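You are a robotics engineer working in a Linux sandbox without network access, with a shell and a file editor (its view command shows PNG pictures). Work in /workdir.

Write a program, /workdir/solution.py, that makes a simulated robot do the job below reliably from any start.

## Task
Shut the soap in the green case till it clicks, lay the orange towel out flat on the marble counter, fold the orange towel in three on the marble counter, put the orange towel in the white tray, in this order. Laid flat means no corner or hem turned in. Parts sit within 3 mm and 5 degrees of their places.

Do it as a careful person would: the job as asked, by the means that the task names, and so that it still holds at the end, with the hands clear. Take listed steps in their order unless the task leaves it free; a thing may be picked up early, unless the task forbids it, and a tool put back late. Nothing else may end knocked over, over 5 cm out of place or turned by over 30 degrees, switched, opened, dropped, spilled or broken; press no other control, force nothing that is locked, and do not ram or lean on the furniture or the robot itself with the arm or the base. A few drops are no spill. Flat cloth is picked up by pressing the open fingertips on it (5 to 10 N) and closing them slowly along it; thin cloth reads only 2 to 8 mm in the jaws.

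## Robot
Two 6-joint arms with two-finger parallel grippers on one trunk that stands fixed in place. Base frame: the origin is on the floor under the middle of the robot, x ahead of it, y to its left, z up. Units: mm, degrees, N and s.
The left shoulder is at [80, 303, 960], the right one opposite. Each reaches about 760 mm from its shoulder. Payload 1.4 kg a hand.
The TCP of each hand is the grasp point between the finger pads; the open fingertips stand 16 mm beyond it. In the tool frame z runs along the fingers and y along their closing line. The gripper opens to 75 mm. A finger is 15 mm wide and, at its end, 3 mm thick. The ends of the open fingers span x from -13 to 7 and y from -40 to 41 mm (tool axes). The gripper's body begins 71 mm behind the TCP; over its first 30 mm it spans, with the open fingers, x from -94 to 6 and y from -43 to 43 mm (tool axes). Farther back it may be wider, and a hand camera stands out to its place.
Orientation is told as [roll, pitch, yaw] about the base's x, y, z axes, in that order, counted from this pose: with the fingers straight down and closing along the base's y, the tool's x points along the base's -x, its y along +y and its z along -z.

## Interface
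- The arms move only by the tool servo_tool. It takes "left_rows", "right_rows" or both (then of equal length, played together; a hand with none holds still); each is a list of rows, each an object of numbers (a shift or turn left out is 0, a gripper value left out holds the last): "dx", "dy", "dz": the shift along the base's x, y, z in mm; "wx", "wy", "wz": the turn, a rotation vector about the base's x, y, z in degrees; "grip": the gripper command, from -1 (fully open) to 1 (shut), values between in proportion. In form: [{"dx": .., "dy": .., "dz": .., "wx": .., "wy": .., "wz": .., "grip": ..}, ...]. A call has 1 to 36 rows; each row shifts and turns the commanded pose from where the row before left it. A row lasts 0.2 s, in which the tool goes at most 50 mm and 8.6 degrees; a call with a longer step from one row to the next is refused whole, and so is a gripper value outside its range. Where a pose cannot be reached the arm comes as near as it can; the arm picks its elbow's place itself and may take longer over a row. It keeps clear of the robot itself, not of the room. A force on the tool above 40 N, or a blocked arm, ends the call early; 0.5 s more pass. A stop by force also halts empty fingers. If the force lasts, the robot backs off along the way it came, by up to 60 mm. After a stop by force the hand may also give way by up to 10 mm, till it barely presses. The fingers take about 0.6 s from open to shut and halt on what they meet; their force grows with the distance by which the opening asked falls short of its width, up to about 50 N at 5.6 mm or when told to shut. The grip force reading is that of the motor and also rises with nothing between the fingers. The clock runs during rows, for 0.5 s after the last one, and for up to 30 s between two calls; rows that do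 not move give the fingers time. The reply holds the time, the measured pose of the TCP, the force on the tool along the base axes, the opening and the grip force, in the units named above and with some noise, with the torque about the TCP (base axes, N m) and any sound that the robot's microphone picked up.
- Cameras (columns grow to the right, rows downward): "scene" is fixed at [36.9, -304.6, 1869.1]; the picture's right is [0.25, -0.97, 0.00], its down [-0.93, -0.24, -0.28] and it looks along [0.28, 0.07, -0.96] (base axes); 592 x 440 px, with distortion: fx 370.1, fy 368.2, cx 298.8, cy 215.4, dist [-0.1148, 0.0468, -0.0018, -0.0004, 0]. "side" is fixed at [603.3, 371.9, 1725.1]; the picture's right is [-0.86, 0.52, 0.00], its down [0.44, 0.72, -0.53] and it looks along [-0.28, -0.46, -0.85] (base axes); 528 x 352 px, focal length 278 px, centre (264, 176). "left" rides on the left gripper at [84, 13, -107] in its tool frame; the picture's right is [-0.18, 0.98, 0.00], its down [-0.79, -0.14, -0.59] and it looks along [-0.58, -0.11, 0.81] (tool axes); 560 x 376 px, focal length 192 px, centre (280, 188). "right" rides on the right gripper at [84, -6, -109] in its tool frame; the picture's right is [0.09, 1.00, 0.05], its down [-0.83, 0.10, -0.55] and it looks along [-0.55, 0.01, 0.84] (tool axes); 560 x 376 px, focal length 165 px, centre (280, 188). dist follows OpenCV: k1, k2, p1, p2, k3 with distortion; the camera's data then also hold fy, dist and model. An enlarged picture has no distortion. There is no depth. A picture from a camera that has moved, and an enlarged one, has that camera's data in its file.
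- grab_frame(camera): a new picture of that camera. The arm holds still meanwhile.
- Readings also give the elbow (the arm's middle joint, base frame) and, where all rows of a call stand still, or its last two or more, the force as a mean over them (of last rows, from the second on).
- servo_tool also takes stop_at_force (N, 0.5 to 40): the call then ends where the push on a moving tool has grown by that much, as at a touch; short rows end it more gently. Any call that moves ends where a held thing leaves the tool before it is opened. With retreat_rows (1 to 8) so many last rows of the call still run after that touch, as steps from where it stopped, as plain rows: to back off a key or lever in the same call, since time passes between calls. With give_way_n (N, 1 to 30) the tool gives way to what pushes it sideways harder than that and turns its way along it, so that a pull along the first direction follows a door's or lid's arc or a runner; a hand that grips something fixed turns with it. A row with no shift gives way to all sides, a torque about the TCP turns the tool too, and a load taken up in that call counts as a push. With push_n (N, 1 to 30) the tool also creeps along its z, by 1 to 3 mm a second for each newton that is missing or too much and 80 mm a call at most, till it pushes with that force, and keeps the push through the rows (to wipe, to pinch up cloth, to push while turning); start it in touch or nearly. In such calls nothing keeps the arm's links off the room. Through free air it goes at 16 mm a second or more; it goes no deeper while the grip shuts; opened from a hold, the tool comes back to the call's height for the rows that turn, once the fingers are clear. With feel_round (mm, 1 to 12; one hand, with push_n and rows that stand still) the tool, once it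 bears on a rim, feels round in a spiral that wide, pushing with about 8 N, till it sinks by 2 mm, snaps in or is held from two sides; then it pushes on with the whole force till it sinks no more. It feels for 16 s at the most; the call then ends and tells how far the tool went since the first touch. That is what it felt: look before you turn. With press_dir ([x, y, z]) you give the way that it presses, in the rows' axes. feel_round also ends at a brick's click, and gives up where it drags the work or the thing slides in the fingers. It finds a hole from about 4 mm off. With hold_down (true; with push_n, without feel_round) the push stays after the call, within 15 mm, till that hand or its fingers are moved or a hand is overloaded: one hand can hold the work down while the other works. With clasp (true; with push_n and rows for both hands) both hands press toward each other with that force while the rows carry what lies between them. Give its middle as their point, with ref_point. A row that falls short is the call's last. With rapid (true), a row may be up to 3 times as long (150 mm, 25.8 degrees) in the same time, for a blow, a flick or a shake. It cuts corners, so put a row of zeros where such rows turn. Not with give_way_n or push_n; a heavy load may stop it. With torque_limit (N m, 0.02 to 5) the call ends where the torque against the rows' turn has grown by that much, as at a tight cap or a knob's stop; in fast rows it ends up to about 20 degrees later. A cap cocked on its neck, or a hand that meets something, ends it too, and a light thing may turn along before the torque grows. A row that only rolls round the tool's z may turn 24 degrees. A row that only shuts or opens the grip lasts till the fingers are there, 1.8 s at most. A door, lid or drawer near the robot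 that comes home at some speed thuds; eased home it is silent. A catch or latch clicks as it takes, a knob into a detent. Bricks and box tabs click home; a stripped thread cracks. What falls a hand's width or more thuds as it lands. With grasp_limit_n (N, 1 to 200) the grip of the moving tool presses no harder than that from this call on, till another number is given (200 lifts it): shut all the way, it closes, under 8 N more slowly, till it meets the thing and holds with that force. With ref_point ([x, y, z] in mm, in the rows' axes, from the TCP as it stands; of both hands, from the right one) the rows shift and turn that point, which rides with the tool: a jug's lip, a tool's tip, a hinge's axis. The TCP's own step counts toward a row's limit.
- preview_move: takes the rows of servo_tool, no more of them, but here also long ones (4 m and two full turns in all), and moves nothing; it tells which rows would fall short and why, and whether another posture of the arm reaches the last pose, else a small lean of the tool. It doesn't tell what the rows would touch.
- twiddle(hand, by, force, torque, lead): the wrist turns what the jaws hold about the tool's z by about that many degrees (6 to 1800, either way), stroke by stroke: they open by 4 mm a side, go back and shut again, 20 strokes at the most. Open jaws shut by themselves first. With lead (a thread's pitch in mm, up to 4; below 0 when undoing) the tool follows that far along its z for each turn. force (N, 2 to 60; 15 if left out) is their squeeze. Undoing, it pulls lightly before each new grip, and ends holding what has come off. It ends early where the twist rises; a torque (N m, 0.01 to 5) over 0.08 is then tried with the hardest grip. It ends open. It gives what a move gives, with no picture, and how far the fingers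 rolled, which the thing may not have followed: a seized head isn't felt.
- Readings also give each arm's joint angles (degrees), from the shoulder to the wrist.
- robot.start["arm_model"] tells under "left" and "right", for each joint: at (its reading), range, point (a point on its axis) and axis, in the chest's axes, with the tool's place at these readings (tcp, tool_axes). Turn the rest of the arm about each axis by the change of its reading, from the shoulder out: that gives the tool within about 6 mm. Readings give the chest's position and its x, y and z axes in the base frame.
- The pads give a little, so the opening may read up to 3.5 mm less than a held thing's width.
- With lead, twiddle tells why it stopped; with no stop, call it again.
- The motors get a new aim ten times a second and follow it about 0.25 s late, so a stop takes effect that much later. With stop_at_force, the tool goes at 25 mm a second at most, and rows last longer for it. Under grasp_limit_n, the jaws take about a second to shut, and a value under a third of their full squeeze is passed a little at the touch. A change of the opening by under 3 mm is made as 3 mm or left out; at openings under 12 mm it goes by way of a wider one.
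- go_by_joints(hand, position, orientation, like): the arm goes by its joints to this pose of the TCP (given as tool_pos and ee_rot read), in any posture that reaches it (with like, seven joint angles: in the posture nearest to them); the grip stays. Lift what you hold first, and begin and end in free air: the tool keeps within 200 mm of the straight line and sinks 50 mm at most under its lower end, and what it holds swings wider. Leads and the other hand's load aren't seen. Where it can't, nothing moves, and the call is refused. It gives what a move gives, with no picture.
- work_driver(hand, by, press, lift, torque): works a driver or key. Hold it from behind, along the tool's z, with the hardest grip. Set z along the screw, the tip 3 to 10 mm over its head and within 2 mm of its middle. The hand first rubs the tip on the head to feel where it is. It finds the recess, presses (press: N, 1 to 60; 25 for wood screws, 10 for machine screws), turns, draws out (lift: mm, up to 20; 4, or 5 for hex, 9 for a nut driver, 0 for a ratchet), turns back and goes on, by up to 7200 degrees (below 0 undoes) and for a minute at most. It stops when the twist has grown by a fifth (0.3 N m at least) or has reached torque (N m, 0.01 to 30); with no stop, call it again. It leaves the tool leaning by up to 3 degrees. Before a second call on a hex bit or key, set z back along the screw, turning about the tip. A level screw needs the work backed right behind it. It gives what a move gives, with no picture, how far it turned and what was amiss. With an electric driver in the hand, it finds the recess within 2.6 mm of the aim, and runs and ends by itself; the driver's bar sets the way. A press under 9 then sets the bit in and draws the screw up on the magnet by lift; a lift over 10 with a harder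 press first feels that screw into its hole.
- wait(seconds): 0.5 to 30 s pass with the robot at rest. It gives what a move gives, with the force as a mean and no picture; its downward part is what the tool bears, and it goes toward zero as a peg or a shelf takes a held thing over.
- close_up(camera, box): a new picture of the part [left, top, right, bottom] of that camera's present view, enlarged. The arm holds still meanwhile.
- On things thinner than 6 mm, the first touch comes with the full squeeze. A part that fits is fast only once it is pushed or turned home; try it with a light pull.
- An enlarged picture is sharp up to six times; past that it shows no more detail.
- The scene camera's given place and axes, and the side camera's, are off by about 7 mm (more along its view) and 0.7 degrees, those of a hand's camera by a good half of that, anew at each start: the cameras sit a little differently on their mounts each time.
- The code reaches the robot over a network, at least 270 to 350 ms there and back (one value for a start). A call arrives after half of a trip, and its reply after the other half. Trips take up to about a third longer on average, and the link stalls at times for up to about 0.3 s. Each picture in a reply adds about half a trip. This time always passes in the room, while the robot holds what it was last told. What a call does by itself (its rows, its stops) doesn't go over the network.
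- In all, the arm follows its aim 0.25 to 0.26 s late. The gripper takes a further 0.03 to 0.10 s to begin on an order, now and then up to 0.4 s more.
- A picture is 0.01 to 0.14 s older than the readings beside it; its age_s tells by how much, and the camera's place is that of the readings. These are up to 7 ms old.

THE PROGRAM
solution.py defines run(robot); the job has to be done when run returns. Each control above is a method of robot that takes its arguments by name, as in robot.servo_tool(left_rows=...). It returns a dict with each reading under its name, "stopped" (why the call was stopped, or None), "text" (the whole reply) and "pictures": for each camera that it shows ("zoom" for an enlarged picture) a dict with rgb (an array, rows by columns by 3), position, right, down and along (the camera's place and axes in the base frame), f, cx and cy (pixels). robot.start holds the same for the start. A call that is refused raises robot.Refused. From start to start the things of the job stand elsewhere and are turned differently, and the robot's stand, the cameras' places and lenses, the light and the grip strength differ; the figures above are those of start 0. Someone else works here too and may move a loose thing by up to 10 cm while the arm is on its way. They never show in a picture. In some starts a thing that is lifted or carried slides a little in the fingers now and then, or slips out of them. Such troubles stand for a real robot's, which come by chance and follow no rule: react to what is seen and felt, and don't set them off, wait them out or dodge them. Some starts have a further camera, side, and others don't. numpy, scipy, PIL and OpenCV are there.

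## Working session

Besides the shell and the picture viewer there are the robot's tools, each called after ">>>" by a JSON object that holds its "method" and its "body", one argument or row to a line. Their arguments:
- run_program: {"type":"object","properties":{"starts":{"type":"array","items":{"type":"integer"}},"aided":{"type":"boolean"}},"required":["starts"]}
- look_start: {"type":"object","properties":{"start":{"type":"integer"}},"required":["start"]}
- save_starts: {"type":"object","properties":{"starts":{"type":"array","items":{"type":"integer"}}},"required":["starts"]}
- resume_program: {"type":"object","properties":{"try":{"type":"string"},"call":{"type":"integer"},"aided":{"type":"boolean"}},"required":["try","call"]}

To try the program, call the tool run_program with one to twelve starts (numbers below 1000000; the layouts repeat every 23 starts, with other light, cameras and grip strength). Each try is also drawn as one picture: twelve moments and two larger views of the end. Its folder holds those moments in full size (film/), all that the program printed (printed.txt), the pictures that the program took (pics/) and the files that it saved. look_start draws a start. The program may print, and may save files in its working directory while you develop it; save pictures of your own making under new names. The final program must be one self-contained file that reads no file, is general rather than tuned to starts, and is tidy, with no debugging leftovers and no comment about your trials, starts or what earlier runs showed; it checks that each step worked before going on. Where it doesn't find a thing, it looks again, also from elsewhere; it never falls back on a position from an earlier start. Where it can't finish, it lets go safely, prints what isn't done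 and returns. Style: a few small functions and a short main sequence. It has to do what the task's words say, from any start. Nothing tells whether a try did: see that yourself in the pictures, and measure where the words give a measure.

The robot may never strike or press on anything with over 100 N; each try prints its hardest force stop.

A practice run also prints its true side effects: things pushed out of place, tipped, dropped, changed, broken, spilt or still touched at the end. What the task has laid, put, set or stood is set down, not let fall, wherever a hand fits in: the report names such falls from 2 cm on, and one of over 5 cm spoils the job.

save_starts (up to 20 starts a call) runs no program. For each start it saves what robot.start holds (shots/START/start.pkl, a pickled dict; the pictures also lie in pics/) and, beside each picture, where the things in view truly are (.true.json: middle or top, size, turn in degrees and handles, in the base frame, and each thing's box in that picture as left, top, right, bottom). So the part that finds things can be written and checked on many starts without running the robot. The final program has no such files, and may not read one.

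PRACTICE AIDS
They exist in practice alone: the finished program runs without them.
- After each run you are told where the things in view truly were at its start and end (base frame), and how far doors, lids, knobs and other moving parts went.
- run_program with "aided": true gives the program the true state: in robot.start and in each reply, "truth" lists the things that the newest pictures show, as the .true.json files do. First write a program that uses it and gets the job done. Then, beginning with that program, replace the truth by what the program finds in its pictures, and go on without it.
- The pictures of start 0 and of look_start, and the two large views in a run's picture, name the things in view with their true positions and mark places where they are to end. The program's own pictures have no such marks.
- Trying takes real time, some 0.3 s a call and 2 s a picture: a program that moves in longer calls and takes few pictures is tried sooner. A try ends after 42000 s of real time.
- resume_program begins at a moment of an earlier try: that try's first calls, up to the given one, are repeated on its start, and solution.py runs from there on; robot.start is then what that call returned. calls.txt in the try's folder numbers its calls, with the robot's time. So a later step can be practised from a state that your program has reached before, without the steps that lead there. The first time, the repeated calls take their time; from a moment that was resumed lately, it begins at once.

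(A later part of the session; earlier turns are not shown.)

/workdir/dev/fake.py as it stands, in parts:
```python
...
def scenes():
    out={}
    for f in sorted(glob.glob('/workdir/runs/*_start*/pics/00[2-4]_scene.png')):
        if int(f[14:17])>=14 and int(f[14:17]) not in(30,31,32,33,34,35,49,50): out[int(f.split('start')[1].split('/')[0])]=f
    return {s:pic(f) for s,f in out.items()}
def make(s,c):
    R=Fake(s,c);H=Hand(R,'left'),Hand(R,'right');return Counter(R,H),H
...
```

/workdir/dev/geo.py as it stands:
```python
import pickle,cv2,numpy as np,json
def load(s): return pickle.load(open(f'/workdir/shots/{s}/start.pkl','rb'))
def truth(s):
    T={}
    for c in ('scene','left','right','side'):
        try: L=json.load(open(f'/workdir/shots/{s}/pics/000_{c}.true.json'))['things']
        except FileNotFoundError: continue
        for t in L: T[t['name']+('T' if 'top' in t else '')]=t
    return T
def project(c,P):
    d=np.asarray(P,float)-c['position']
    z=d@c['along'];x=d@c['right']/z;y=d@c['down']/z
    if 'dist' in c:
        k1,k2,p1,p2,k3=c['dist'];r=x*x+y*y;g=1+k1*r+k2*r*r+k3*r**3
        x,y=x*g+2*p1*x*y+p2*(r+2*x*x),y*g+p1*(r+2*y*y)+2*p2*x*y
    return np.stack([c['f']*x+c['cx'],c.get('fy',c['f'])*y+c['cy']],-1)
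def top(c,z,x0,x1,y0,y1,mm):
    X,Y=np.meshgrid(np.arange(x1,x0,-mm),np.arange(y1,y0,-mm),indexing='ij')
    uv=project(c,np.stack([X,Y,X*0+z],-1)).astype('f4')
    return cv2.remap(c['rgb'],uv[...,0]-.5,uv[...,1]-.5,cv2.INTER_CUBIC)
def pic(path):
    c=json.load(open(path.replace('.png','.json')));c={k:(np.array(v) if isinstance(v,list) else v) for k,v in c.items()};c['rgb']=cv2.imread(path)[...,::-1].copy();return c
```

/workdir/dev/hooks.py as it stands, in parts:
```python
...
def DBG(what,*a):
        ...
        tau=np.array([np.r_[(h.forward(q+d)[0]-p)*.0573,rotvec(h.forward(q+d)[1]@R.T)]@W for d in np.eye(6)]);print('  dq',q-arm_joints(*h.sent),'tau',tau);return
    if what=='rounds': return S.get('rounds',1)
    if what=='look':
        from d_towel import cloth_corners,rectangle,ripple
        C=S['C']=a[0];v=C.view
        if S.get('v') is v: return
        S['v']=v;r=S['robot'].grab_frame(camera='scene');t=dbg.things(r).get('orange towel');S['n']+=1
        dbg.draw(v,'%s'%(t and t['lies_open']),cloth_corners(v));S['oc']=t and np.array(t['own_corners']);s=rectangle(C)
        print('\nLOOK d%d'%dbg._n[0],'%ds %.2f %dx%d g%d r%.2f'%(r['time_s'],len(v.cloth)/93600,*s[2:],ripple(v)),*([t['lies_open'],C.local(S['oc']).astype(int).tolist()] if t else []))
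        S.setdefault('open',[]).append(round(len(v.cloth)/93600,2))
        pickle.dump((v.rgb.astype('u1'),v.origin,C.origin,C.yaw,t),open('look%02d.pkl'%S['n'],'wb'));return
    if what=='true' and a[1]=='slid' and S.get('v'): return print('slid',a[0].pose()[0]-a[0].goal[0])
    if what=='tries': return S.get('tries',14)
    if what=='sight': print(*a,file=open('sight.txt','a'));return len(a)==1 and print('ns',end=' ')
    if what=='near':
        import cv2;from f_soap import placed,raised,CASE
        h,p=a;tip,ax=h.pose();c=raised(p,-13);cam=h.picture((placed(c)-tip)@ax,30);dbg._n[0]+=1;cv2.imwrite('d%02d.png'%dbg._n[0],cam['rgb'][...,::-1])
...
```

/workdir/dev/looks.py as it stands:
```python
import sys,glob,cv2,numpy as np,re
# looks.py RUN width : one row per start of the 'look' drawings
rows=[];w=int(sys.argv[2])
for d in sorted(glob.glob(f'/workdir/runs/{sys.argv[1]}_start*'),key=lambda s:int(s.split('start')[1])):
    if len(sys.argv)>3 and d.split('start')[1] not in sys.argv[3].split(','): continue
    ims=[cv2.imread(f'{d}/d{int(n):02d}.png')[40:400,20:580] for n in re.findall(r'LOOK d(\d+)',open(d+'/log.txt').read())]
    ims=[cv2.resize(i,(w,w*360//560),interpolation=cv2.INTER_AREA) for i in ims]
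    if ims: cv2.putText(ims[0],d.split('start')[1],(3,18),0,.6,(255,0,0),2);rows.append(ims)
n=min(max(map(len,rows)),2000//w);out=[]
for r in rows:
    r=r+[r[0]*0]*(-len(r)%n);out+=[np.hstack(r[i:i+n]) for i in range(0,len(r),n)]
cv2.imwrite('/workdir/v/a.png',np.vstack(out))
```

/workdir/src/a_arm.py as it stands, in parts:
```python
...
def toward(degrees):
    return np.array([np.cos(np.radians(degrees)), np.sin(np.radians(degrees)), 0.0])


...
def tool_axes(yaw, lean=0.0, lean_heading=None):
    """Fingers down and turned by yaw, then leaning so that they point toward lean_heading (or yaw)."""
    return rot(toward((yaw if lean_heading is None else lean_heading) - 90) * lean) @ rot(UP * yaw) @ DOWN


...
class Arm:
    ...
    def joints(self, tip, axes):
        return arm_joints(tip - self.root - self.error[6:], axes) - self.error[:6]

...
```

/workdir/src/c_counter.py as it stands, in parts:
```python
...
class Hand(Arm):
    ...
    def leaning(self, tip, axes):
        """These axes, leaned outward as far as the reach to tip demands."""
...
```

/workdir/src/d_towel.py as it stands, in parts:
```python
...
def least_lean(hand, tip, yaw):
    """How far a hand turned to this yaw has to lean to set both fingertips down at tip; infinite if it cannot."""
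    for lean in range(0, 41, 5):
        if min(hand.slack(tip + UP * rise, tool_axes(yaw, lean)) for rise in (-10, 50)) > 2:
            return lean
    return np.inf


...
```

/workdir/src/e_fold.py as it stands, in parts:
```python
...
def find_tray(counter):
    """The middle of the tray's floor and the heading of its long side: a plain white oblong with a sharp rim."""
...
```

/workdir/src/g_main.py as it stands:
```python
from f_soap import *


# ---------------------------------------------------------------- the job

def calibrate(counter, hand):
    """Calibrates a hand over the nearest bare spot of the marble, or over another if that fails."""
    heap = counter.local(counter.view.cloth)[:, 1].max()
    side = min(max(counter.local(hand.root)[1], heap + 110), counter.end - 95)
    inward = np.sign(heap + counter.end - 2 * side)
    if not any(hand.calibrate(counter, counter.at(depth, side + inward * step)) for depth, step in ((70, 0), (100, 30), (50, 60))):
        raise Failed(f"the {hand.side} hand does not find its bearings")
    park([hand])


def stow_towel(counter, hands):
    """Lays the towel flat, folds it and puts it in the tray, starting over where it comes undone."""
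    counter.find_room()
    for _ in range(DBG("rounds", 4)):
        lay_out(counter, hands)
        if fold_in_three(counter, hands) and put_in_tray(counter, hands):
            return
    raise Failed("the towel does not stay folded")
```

>>> {"method": "run_program", "body": {
  "starts": [5,27],
  "aided": true
}}

```text
start 5: the program ran to its end; ended at 46 s after 30 calls; force stops 0; side effects: none; picture: runs/051_start5/film.png
truly, at the start (base frame, mm): green soap case middle [463.0, 137.0, 782.0], turned 6.0 degrees; small soap cake middle [373.0, 161.0, 783.0], turned -124.0 degrees; soap case lid middle [558.0, 140.0, 782.0], turned -164.0 degrees; orange towel middle [446.0, -393.0, 785.0], its own corners [[384.0, -315.0, 769.0], [524.0, -375.0, 769.0], [597.0, -343.0, 774.0], [364.0, -482.0, 772.0]], 33% lying open; marble counter top [483.0, 144.0, 766.0], turned -92.0 degrees; white tray top [509.0, 324.0, 770.0], turned -4.0 degrees; white tray middle [509.0, 324.0, 779.0], turned -4.0 degrees; tablet counting tray middle [615.0, -221.0, 771.0], turned -46.0 degrees; soap board middle [478.0, 122.0, 769.0], turned -5.0 degrees; tablet middle [632.0, -267.0, 773.0], turned 44.0 degrees; tablet middle [660.0, -239.0, 773.0], turned 44.0 degrees; medicine cup middle [608.0, -392.0, 787.0], turned -2.0 degrees
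truly, at the end (base frame, mm): green soap case middle [463.0, 137.0, 782.0], turned 6.0 degrees; small soap cake middle [373.0, 161.0, 783.0], turned -124.0 degrees; soap case lid middle [558.0, 140.0, 782.0], turned -164.0 degrees; orange towel middle [446.0, -393.0, 785.0], its own corners [[384.0, -315.0, 769.0], [524.0, -375.0, 769.0], [597.0, -343.0, 774.0], [364.0, -482.0, 772.0]], 33% lying open; marble counter top [483.0, 144.0, 766.0], turned -92.0 degrees; white tray top [509.0, 324.0, 770.0], turned -4.0 degrees; grey face flannel middle [442.0, -640.0, 772.0], its own corners [[544.0, -683.0, 769.0], [543.0, -682.0, 775.0], [345.0, -684.0, 775.0], [345.0, -688.0, 769.0]], 55% lying open
truly, parts that move: top hearing drawer slides from 0 (shut) to 380 (open) mm: 35.8 at the start, 35.8 to 35.8 on the way, 35.8 at the end; crusher lever turns from 0 (shut) to 80 (open) degrees: 80 at the start, 80 to 80 on the way, 80 at the end; middle hearing drawer slides from 0 (shut) to 380 (open) mm: 58.3 at the start, 58.3 to 58.3 on the way, 58.3 at the end; wednesday lid turns from 0 (shut) to 115 (open) degrees: -0 at the start, -0 to -0 on the way, -0 at the end; thursday lid turns from 0 (shut) to 115 (open) degrees: -0 at the start, -0 to -0 on the way, -0 at the end; tuesday lid turns from 0 (shut) to 115 (open) degrees: -0 at the start, -0 to -0 on the way, -0 at the end
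None  KeyError('time_s')

start 27: the program ran to its end; ended at 53 s after 37 calls; force stops 0; side effects: none; picture: runs/051_start27/film.png
truly, at the start (base frame, mm): green soap case middle [567.0, 48.0, 779.0], turned -2.0 degrees; small soap cake middle [448.0, 60.0, 781.0], turned -125.0 degrees; soap case lid middle [643.0, 37.0, 780.0], turned 173.0 degrees; orange towel middle [583.0, -489.0, 783.0], its own corners [[526.0, -412.0, 767.0], [663.0, -468.0, 767.0], [716.0, -468.0, 805.0], [507.0, -578.0, 767.0]], 31% lying open; marble counter top [530.0, 71.0, 764.0], turned -84.0 degrees; white tray top [533.0, 245.0, 768.0], turned 8.0 degrees; white tray middle [533.0, 245.0, 776.0], turned 8.0 degrees; blue face flannel middle [665.0, 476.0, 769.0], its own corners [[643.0, 384.0, 767.0], [644.0, 386.0, 773.0], [614.0, 551.0, 773.0], [611.0, 550.0, 767.0]], 56% lying open; soap board middle [561.0, 50.0, 767.0], turned -2.0 degrees
truly, at the end (base frame, mm): green soap case middle [567.0, 48.0, 779.0], turned -2.0 degrees; small soap cake middle [448.0, 60.0, 781.0], turned -125.0 degrees; soap case lid middle [643.0, 37.0, 780.0], turned 173.0 degrees; orange towel middle [583.0, -489.0, 783.0], its own corners [[526.0, -412.0, 767.0], [663.0, -468.0, 767.0], [716.0, -468.0, 805.0], [507.0, -578.0, 767.0]], 31% lying open; marble counter top [530.0, 71.0, 764.0], turned -84.0 degrees; white tray top [533.0, 245.0, 768.0], turned 8.0 degrees
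truly, parts that move: top hearing drawer slides from 0 (shut) to 380 (open) mm: 0 at the start, 0 to 0 on the way, 0 at the end; crusher lever turns from 0 (shut) to 80 (open) degrees: 80 at the start, 80 to 80 on the way, 80 at the end; monday lid turns from 0 (shut) to 115 (open) degrees: -0 at the start, -0 to -0 on the way, -0 at the end; tuesday lid turns from 0 (shut) to 115 (open) degrees: -0 at the start, -0 to -0 on the way, -0 at the end; sunday lid turns from 0 (shut) to 115 (open) degrees: -0 at the start, -0 to -0 on the way, -0 at the end; wednesday lid turns from 0 (shut) to 115 (open) degrees: -0 at the start, -0 to -0 on the way, -0 at the end
None  KeyError('time_s')
```

```bash
cd /workdir/dev && sed -i "s/(r\['time_s'\],len/(max(h.reply['time_s'] for h in C.hands),len/" hooks.py; python - <<'E'
from fake import *
C,H=make(15,scenes()[15]);m,y=find_tray(C);g=C.at(130,C.end-85);print(C.end,g,m,y,[least_lean(H[0],g-72*toward(C.yaw)+6*UP,C.yaw-90)]);e=m-62*toward(y);print(H[0].joints(e,H[0].leaning(e,tool_axes(y-90,30))))
E
```

```text
-17.208572563574148 [ 577. -102.  765.] [615.6 258.1 769. ] 3.5 [40]
[  0.9  59.2  61.1  58.1 -30.  -86.9]
```

>>> {"method": "run_program", "body": {
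  "starts": [5,27],
  "aided": true
}}

```text
start 5: the program ran to its end; ended at 477 s after 240 calls; force stops 0; side effects: none; picture: runs/052_start5/film.png
truly, at the start (base frame, mm): green soap case middle [463.0, 137.0, 782.0], turned 6.0 degrees; small soap cake middle [373.0, 161.0, 783.0], turned -124.0 degrees; soap case lid middle [558.0, 140.0, 782.0], turned -164.0 degrees; orange towel middle [446.0, -393.0, 785.0], its own corners [[384.0, -315.0, 769.0], [524.0, -375.0, 769.0], [597.0, -343.0, 774.0], [364.0, -482.0, 772.0]], 33% lying open; marble counter top [483.0, 144.0, 766.0], turned -92.0 degrees; white tray top [509.0, 324.0, 770.0], turned -4.0 degrees; white tray middle [509.0, 324.0, 779.0], turned -4.0 degrees; tablet counting tray middle [615.0, -221.0, 771.0], turned -46.0 degrees; soap board middle [478.0, 122.0, 769.0], turned -5.0 degrees; tablet middle [632.0, -267.0, 773.0], turned 44.0 degrees; tablet middle [660.0, -239.0, 773.0], turned 44.0 degrees; medicine cup middle [608.0, -392.0, 787.0], turned -2.0 degrees
truly, at the end (base frame, mm): green soap case middle [463.0, 137.0, 782.0], turned 6.0 degrees; small soap cake middle [373.0, 161.0, 783.0], turned -124.0 degrees; soap case lid middle [558.0, 140.0, 782.0], turned -164.0 degrees; orange towel middle [418.0, -181.0, 773.0], its own corners [[536.0, -360.0, 770.0], [454.0, 1.0, 770.0], [293.0, -169.0, 787.0], [292.0, -339.0, 768.0]], 71% lying open; marble counter top [483.0, 144.0, 766.0], turned -92.0 degrees; white tray top [509.0, 324.0, 770.0], turned -4.0 degrees; grey face flannel middle [442.0, -640.0, 772.0], its own corners [[544.0, -683.0, 769.0], [543.0, -682.0, 775.0], [345.0, -684.0, 775.0], [345.0, -688.0, 769.0]], 55%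 lying open
truly, parts that move: top hearing drawer slides from 0 (shut) to 380 (open) mm: 35.8 at the start, 35.8 to 35.8 on the way, 35.8 at the end; crusher lever turns from 0 (shut) to 80 (open) degrees: 80 at the start, 80 to 80 on the way, 80 at the end; middle hearing drawer slides from 0 (shut) to 380 (open) mm: 58.3 at the start, 58.3 to 58.3 on the way, 58.3 at the end; wednesday lid turns from 0 (shut) to 115 (open) degrees: -0 at the start, -0 to -0 on the way, -0 at the end; thursday lid turns from 0 (shut) to 115 (open) degrees: -0 at the start, -0 to -0 on the way, -0 at the end; tuesday lid turns from 0 (shut) to 115 (open) degrees: -0 at the start, -0 to -0 on the way, -0 at the end; water thermometer power button slides from 0 (shut) to 3 (open) mm: -0 at the start, -0 to -0 on the way, -0 at the end; sunday lid turns from 0 (shut) to 115 (open) degrees: -0 at the start, -0 to -0 on the way, -0 at the end
[0.34, 0.4, 0.4, 0.45, 0.48, 0.64, 0.93, 0.95, 0.95, 1.01, 0.99, 0.78]  Failed('the towel does not stay folded')

start 27: the program ran to its end; ended at 552 s after 296 calls; force stops 0; side effects: none; picture: runs/052_start27/film.png
truly, at the start (base frame, mm): green soap case middle [567.0, 48.0, 779.0], turned -2.0 degrees; small soap cake middle [448.0, 60.0, 781.0], turned -125.0 degrees; soap case lid middle [643.0, 37.0, 780.0], turned 173.0 degrees; orange towel middle [583.0, -489.0, 783.0], its own corners [[526.0, -412.0, 767.0], [663.0, -468.0, 767.0], [716.0, -468.0, 805.0], [507.0, -578.0, 767.0]], 31% lying open; marble counter top [530.0, 71.0, 764.0], turned -84.0 degrees; white tray top [533.0, 245.0, 768.0], turned 8.0 degrees; white tray middle [533.0, 245.0, 776.0], turned 8.0 degrees; blue face flannel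 middle [665.0, 476.0, 769.0], its own corners [[643.0, 384.0, 767.0], [644.0, 386.0, 773.0], [614.0, 551.0, 773.0], [611.0, 550.0, 767.0]], 56% lying open; soap board middle [561.0, 50.0, 767.0], turned -2.0 degrees
truly, at the end (base frame, mm): green soap case middle [567.0, 48.0, 779.0], turned -2.0 degrees; small soap cake middle [448.0, 60.0, 781.0], turned -125.0 degrees; soap case lid middle [643.0, 37.0, 780.0], turned 173.0 degrees; orange towel middle [503.0, -282.0, 769.0], its own corners [[437.0, -270.0, 781.0], [555.0, -503.0, 767.0], [386.0, -386.0, 705.0], [500.0, -45.0, 783.0]], 66% lying open; marble counter top [530.0, 71.0, 764.0], turned -84.0 degrees; white tray top [533.0, 245.0, 768.0], turned 8.0 degrees
truly, parts that move: top hearing drawer slides from 0 (shut) to 380 (open) mm: 0 at the start, 0 to 0 on the way, 0 at the end; crusher lever turns from 0 (shut) to 80 (open) degrees: 80 at the start, 80 to 80 on the way, 80 at the end; monday lid turns from 0 (shut) to 115 (open) degrees: -0 at the start, -0 to -0 on the way, -0 at the end; tuesday lid turns from 0 (shut) to 115 (open) degrees: -0 at the start, -0 to -0 on the way, -0 at the end; sunday lid turns from 0 (shut) to 115 (open) degrees: -0 at the start, -0 to -0 on the way, -0 at the end; wednesday lid turns from 0 (shut) to 115 (open) degrees: -0 at the start, -0 to -0 on the way, -0 at the end; water thermometer power button slides from 0 (shut) to 3 (open) mm: -0 at the start, -0 to -0 on the way, -0 at the end; friday lid turns from 0 (shut) to 115 (open) degrees: -0 at the start, -0 to -0 on the way, -0 at the end
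[0.32, 0.39, 0.44, 0.84, 0.84, 0.84, 0.86, 0.85, 0.85, 0.86, 0.86, 0.86, 0.85, 0.69]  Failed('the towel does not lie flat')
```

```bash
cd /workdir && cat > dev/tw.sh <<'E'
#!/bin/bash
# one line per look: tw.sh RUN [start]
for d in /workdir/runs/$1_start${2:-*}; do echo "== ${d##*/}"; grep -vE "^  \||^mount|^  File|^    |^Traceback" $d/log.txt | sed -n '/^room/p;/^LOOK/,$p' | sed -E 's/err \[[^]]*\] [-0-9.]+//; s/pinch left at/L/; s/pinch right at/R/; s/yaw /y/; s/lean /l/; s/stopped: stopped in row [0-9]+//; s/; the command.*//' | ( [ -z "$CO" ] && sed -E 's/\[\[.*\]\]//' || cat ) | tr '\n' ' ' | sed -E 's/LOOK /\n/g; s/ +/ /g; s/\.0\b//g; s/\[ /[/g; s/\. / /g; s/,//g; s/\.\]/]/g' | cut -c1-${W:-230} | head -${N:-40}; echo; done
E
chmod +x dev/tw.sh; CO=1 dev/tw.sh 052; python dev/looks.py 052 280
```

```text
== 052_start27
room -15 -245 253 robot [-374.7 52.4 -765 ] 
d1 46s 0.32 209x145 g21 r0.77 0.31 [[107 -410 2] [238 -479 2] [290 -484 40] [71 -573 2]] R [95 -559] y31 l20 c3 27 w 6.3 
d2 91s 0.39 121x310 g32 r0.25 0.38 [[120 -263 14] [178 -367 11] [32 -302 2] [62 -49 2]] R [148 -352] y104 l0 c1 33 w 6.3 
d3 140s 0.44 126x338 g29 r0.55 0.43 [[77 -431 12] [83 -46 14] [-4 -215 2] [94 -326 2]] L [100 -81] y-82 l30 c1 38 w 6.6 R [103 -416] y-104 l0 c0 30 w 7.3 
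d4 208s 0.84 201x389 g4 r0.13 0.81 [[229 -446 8] [190 -54 21] [18 -81 2] [83 -472 2]] smooth -39 ns R [69 -267] y4 l5 c2 192 slid [27.8 3.6 8.8] 
d5 231s 0.84 205x387 g7 r0.13 0.81 [[221 -445 8] [182 -60 20] [-4 -88 2] [64 -478 2]] smooth 37 R [184 -272] y4 l20 c0 178 slid [-3.5 -3.1 12.9] 
d6 253s 0.84 204x385 g3 r0.13 0.81 [[230 -449 8] [192 -59 22] [9 -100 2] [71 -464 2]] smooth -34 ns R [76 -269] y3 l5 c2 181 slid [24.1 3.7 8.7] 
d7 274s 0.86 206x391 g5 r0.13 0.83 [[232 -450 8] [188 -63 22] [0 -97 2] [74 -483 2]] smooth -32 ns R [57 -277] y2 l5 c2 188 slid [24.5 4.5 8.8] 
d8 293s 0.85 206x390 g5 r0.13 0.82 [[223 -451 8] [170 -68 22] [-18 -103 -6] [65 -490 2]] pair [396 25] pair [377 1] L [168 -103] y-19 l40 c1 35 w 8 ns R [224 -433] y-22 l30 c0 18 w 7.3 
d9 360s 0.85 204x391 g7 r0.13 0.82 [[213 -423 8] [196 -43 23] [4 -57 2] [61 -450 2]] smooth 36 R [186 -245] y6 l20 c0 181 slid [-3.2 -1.7 12.8] 
d10 383s 0.86 206x388 g4 r0.13 0.82 [[219 -427 9] [219 -40 27] [23 -66 2] [61 -438 2]] smooth -40 ns R [81 -245] y7 l5 c2 188 slid [25.6 2.9 7.8] 
d11 405s 0.86 208x389 g5 r0.13 0.84 [[218 -425 9] [217 -47 29] [16 -59 2] [62 -451 2]] smooth -36 ns R [59 -248] y6 l5 c2 194 slid [27.8 3.3 7.7] 
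d12 425s 0.86 208x387 g6 r0.13 0.83 [[204 -423 9] [202 -50 31] [-4 -62 2] [49 -455 2]] smooth 39 R [178 -250] y6 l20 c0 176 slid [-3.8 -1.9 11.1] 
d13 449s 0.85 207x384 g3 r0.13 0.82 [[218 -429 9] [223 -45 31] [17 -71 2] [60 -442 2]] pair [370 24] pair [388 1] ns R [79 -422] y54 l0 c3 27 w 5.2 
d14 497s 0.69 233x311 g83 r0.15 0.68 [[31 -266 16] [137 -500 2] [-32 -379 -64] [110 -43 16]] L [107 -82] y-81 l35 c3 39 w 4.5 R [126 -474] y-69 l10 c1 29 w 0 a_arm.Failed: the towel does not lie flat 

== 052_start5
room 51 -179 232 robot [-317.1 -19.2 -765 ] 
d1 41s 0.34 218x151 g32 r0.39 0.33 [[80 -317 4] [222 -371 4] [294 -335 9] [67 -484 7]] R [88 -483] y41 l0 c3 21 w 5.9 
d2 88s 0.40 132x292 g36 r0.43 0.39 [[168 -136 4] [75 -291 4] [77 -290 15] [75 -18 4]] R [169 -289] y111 l0 c2 92 w 8.1 
d3 132s 0.40 101x403 g16 r0.16 0.39 [[85 -327 8] [93 -71 7] [168 58 5] [84 -294 5]] pair [396 51] pair [362 14] L [103 -7] y-40 l0 c1 65 w 8.1 R [113 -332] y25 l0 c0 28 w 4.4 
d4 188s 0.45 114x390 g17 r0.41 0.4 [[-10 -372 4] [43 -12 5] [93 38 5] [-16 -310 4]] R [73 -9] y92 l0 c1 30 w 4.4 
d5 238s 0.48 134x334 g14 r0.89 0.47 [[115 -358 4] [159 -169 18] [128 13 27] [28 -319 48]] pair [398 22] L [106 -11] y49 l0 c2 33 w 7.4 R [100 -346] y-77 l0 c0 20 w 4.1 
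d6 299s 0.64 169x390 g37 r0.09 0.61 [[236 -438 16] [81 -95 4] [190 33 4] [31 -314 4]] pair [381 65] pair [383 3] L [201 -18] y-75 l20 c2 53 w 4.4 R [62 -325] y16 l0 c3 33 w 5.2 
d7 362s 0.93 231x378 g24 r0.39 0.84 [[223 -364 4] [174 20 5] [-12 20 3] [-16 -350 0]] smooth 40 R [162 -43] y32 l15 c1 64 slid [-12.4 6.2 8.7] 
d8 384s 0.95 229x387 g13 r0.32 0.88 [[223 -364 4] [211 15 5] [22 43 4] [-16 -349 0]] smooth 13 R [189 -188] y14 l5 c0 180 slid [-14.6 0.2 9.3] 
d9 403s 0.95 230x385 g13 r0.31 0.88 [[225 -362 5] [213 15 5] [22 42 4] [-15 -347 1]] smooth -25 ns R [48 -38] y41 l5 c2 85 slid [21.7 3.6 10.8] 
d10 427s 1.01 242x398 g4 r0.36 0.91 [[227 -358 5] [242 19 5] [-1 40 4] [-15 -347 1]] smooth 18 R [184 -177] y15 l5 c0 187 slid [-16.2 1.8 8.8] 
d11 446s 0.99 242x391 g4 r0.15 0.91 [[233 -357 5] [247 16 5] [5 37 4] [-9 -346 3]] ns R [11 3] y-8 l0 c2 36 w 4.1 
d12 475s 0.78 235x311 g21 r0.38 0.71 [[234 -355 5] [136 1 5] [-17 -175 22] [-10 -345 3]] a_arm.Failed: the towel does not stay folded 
```

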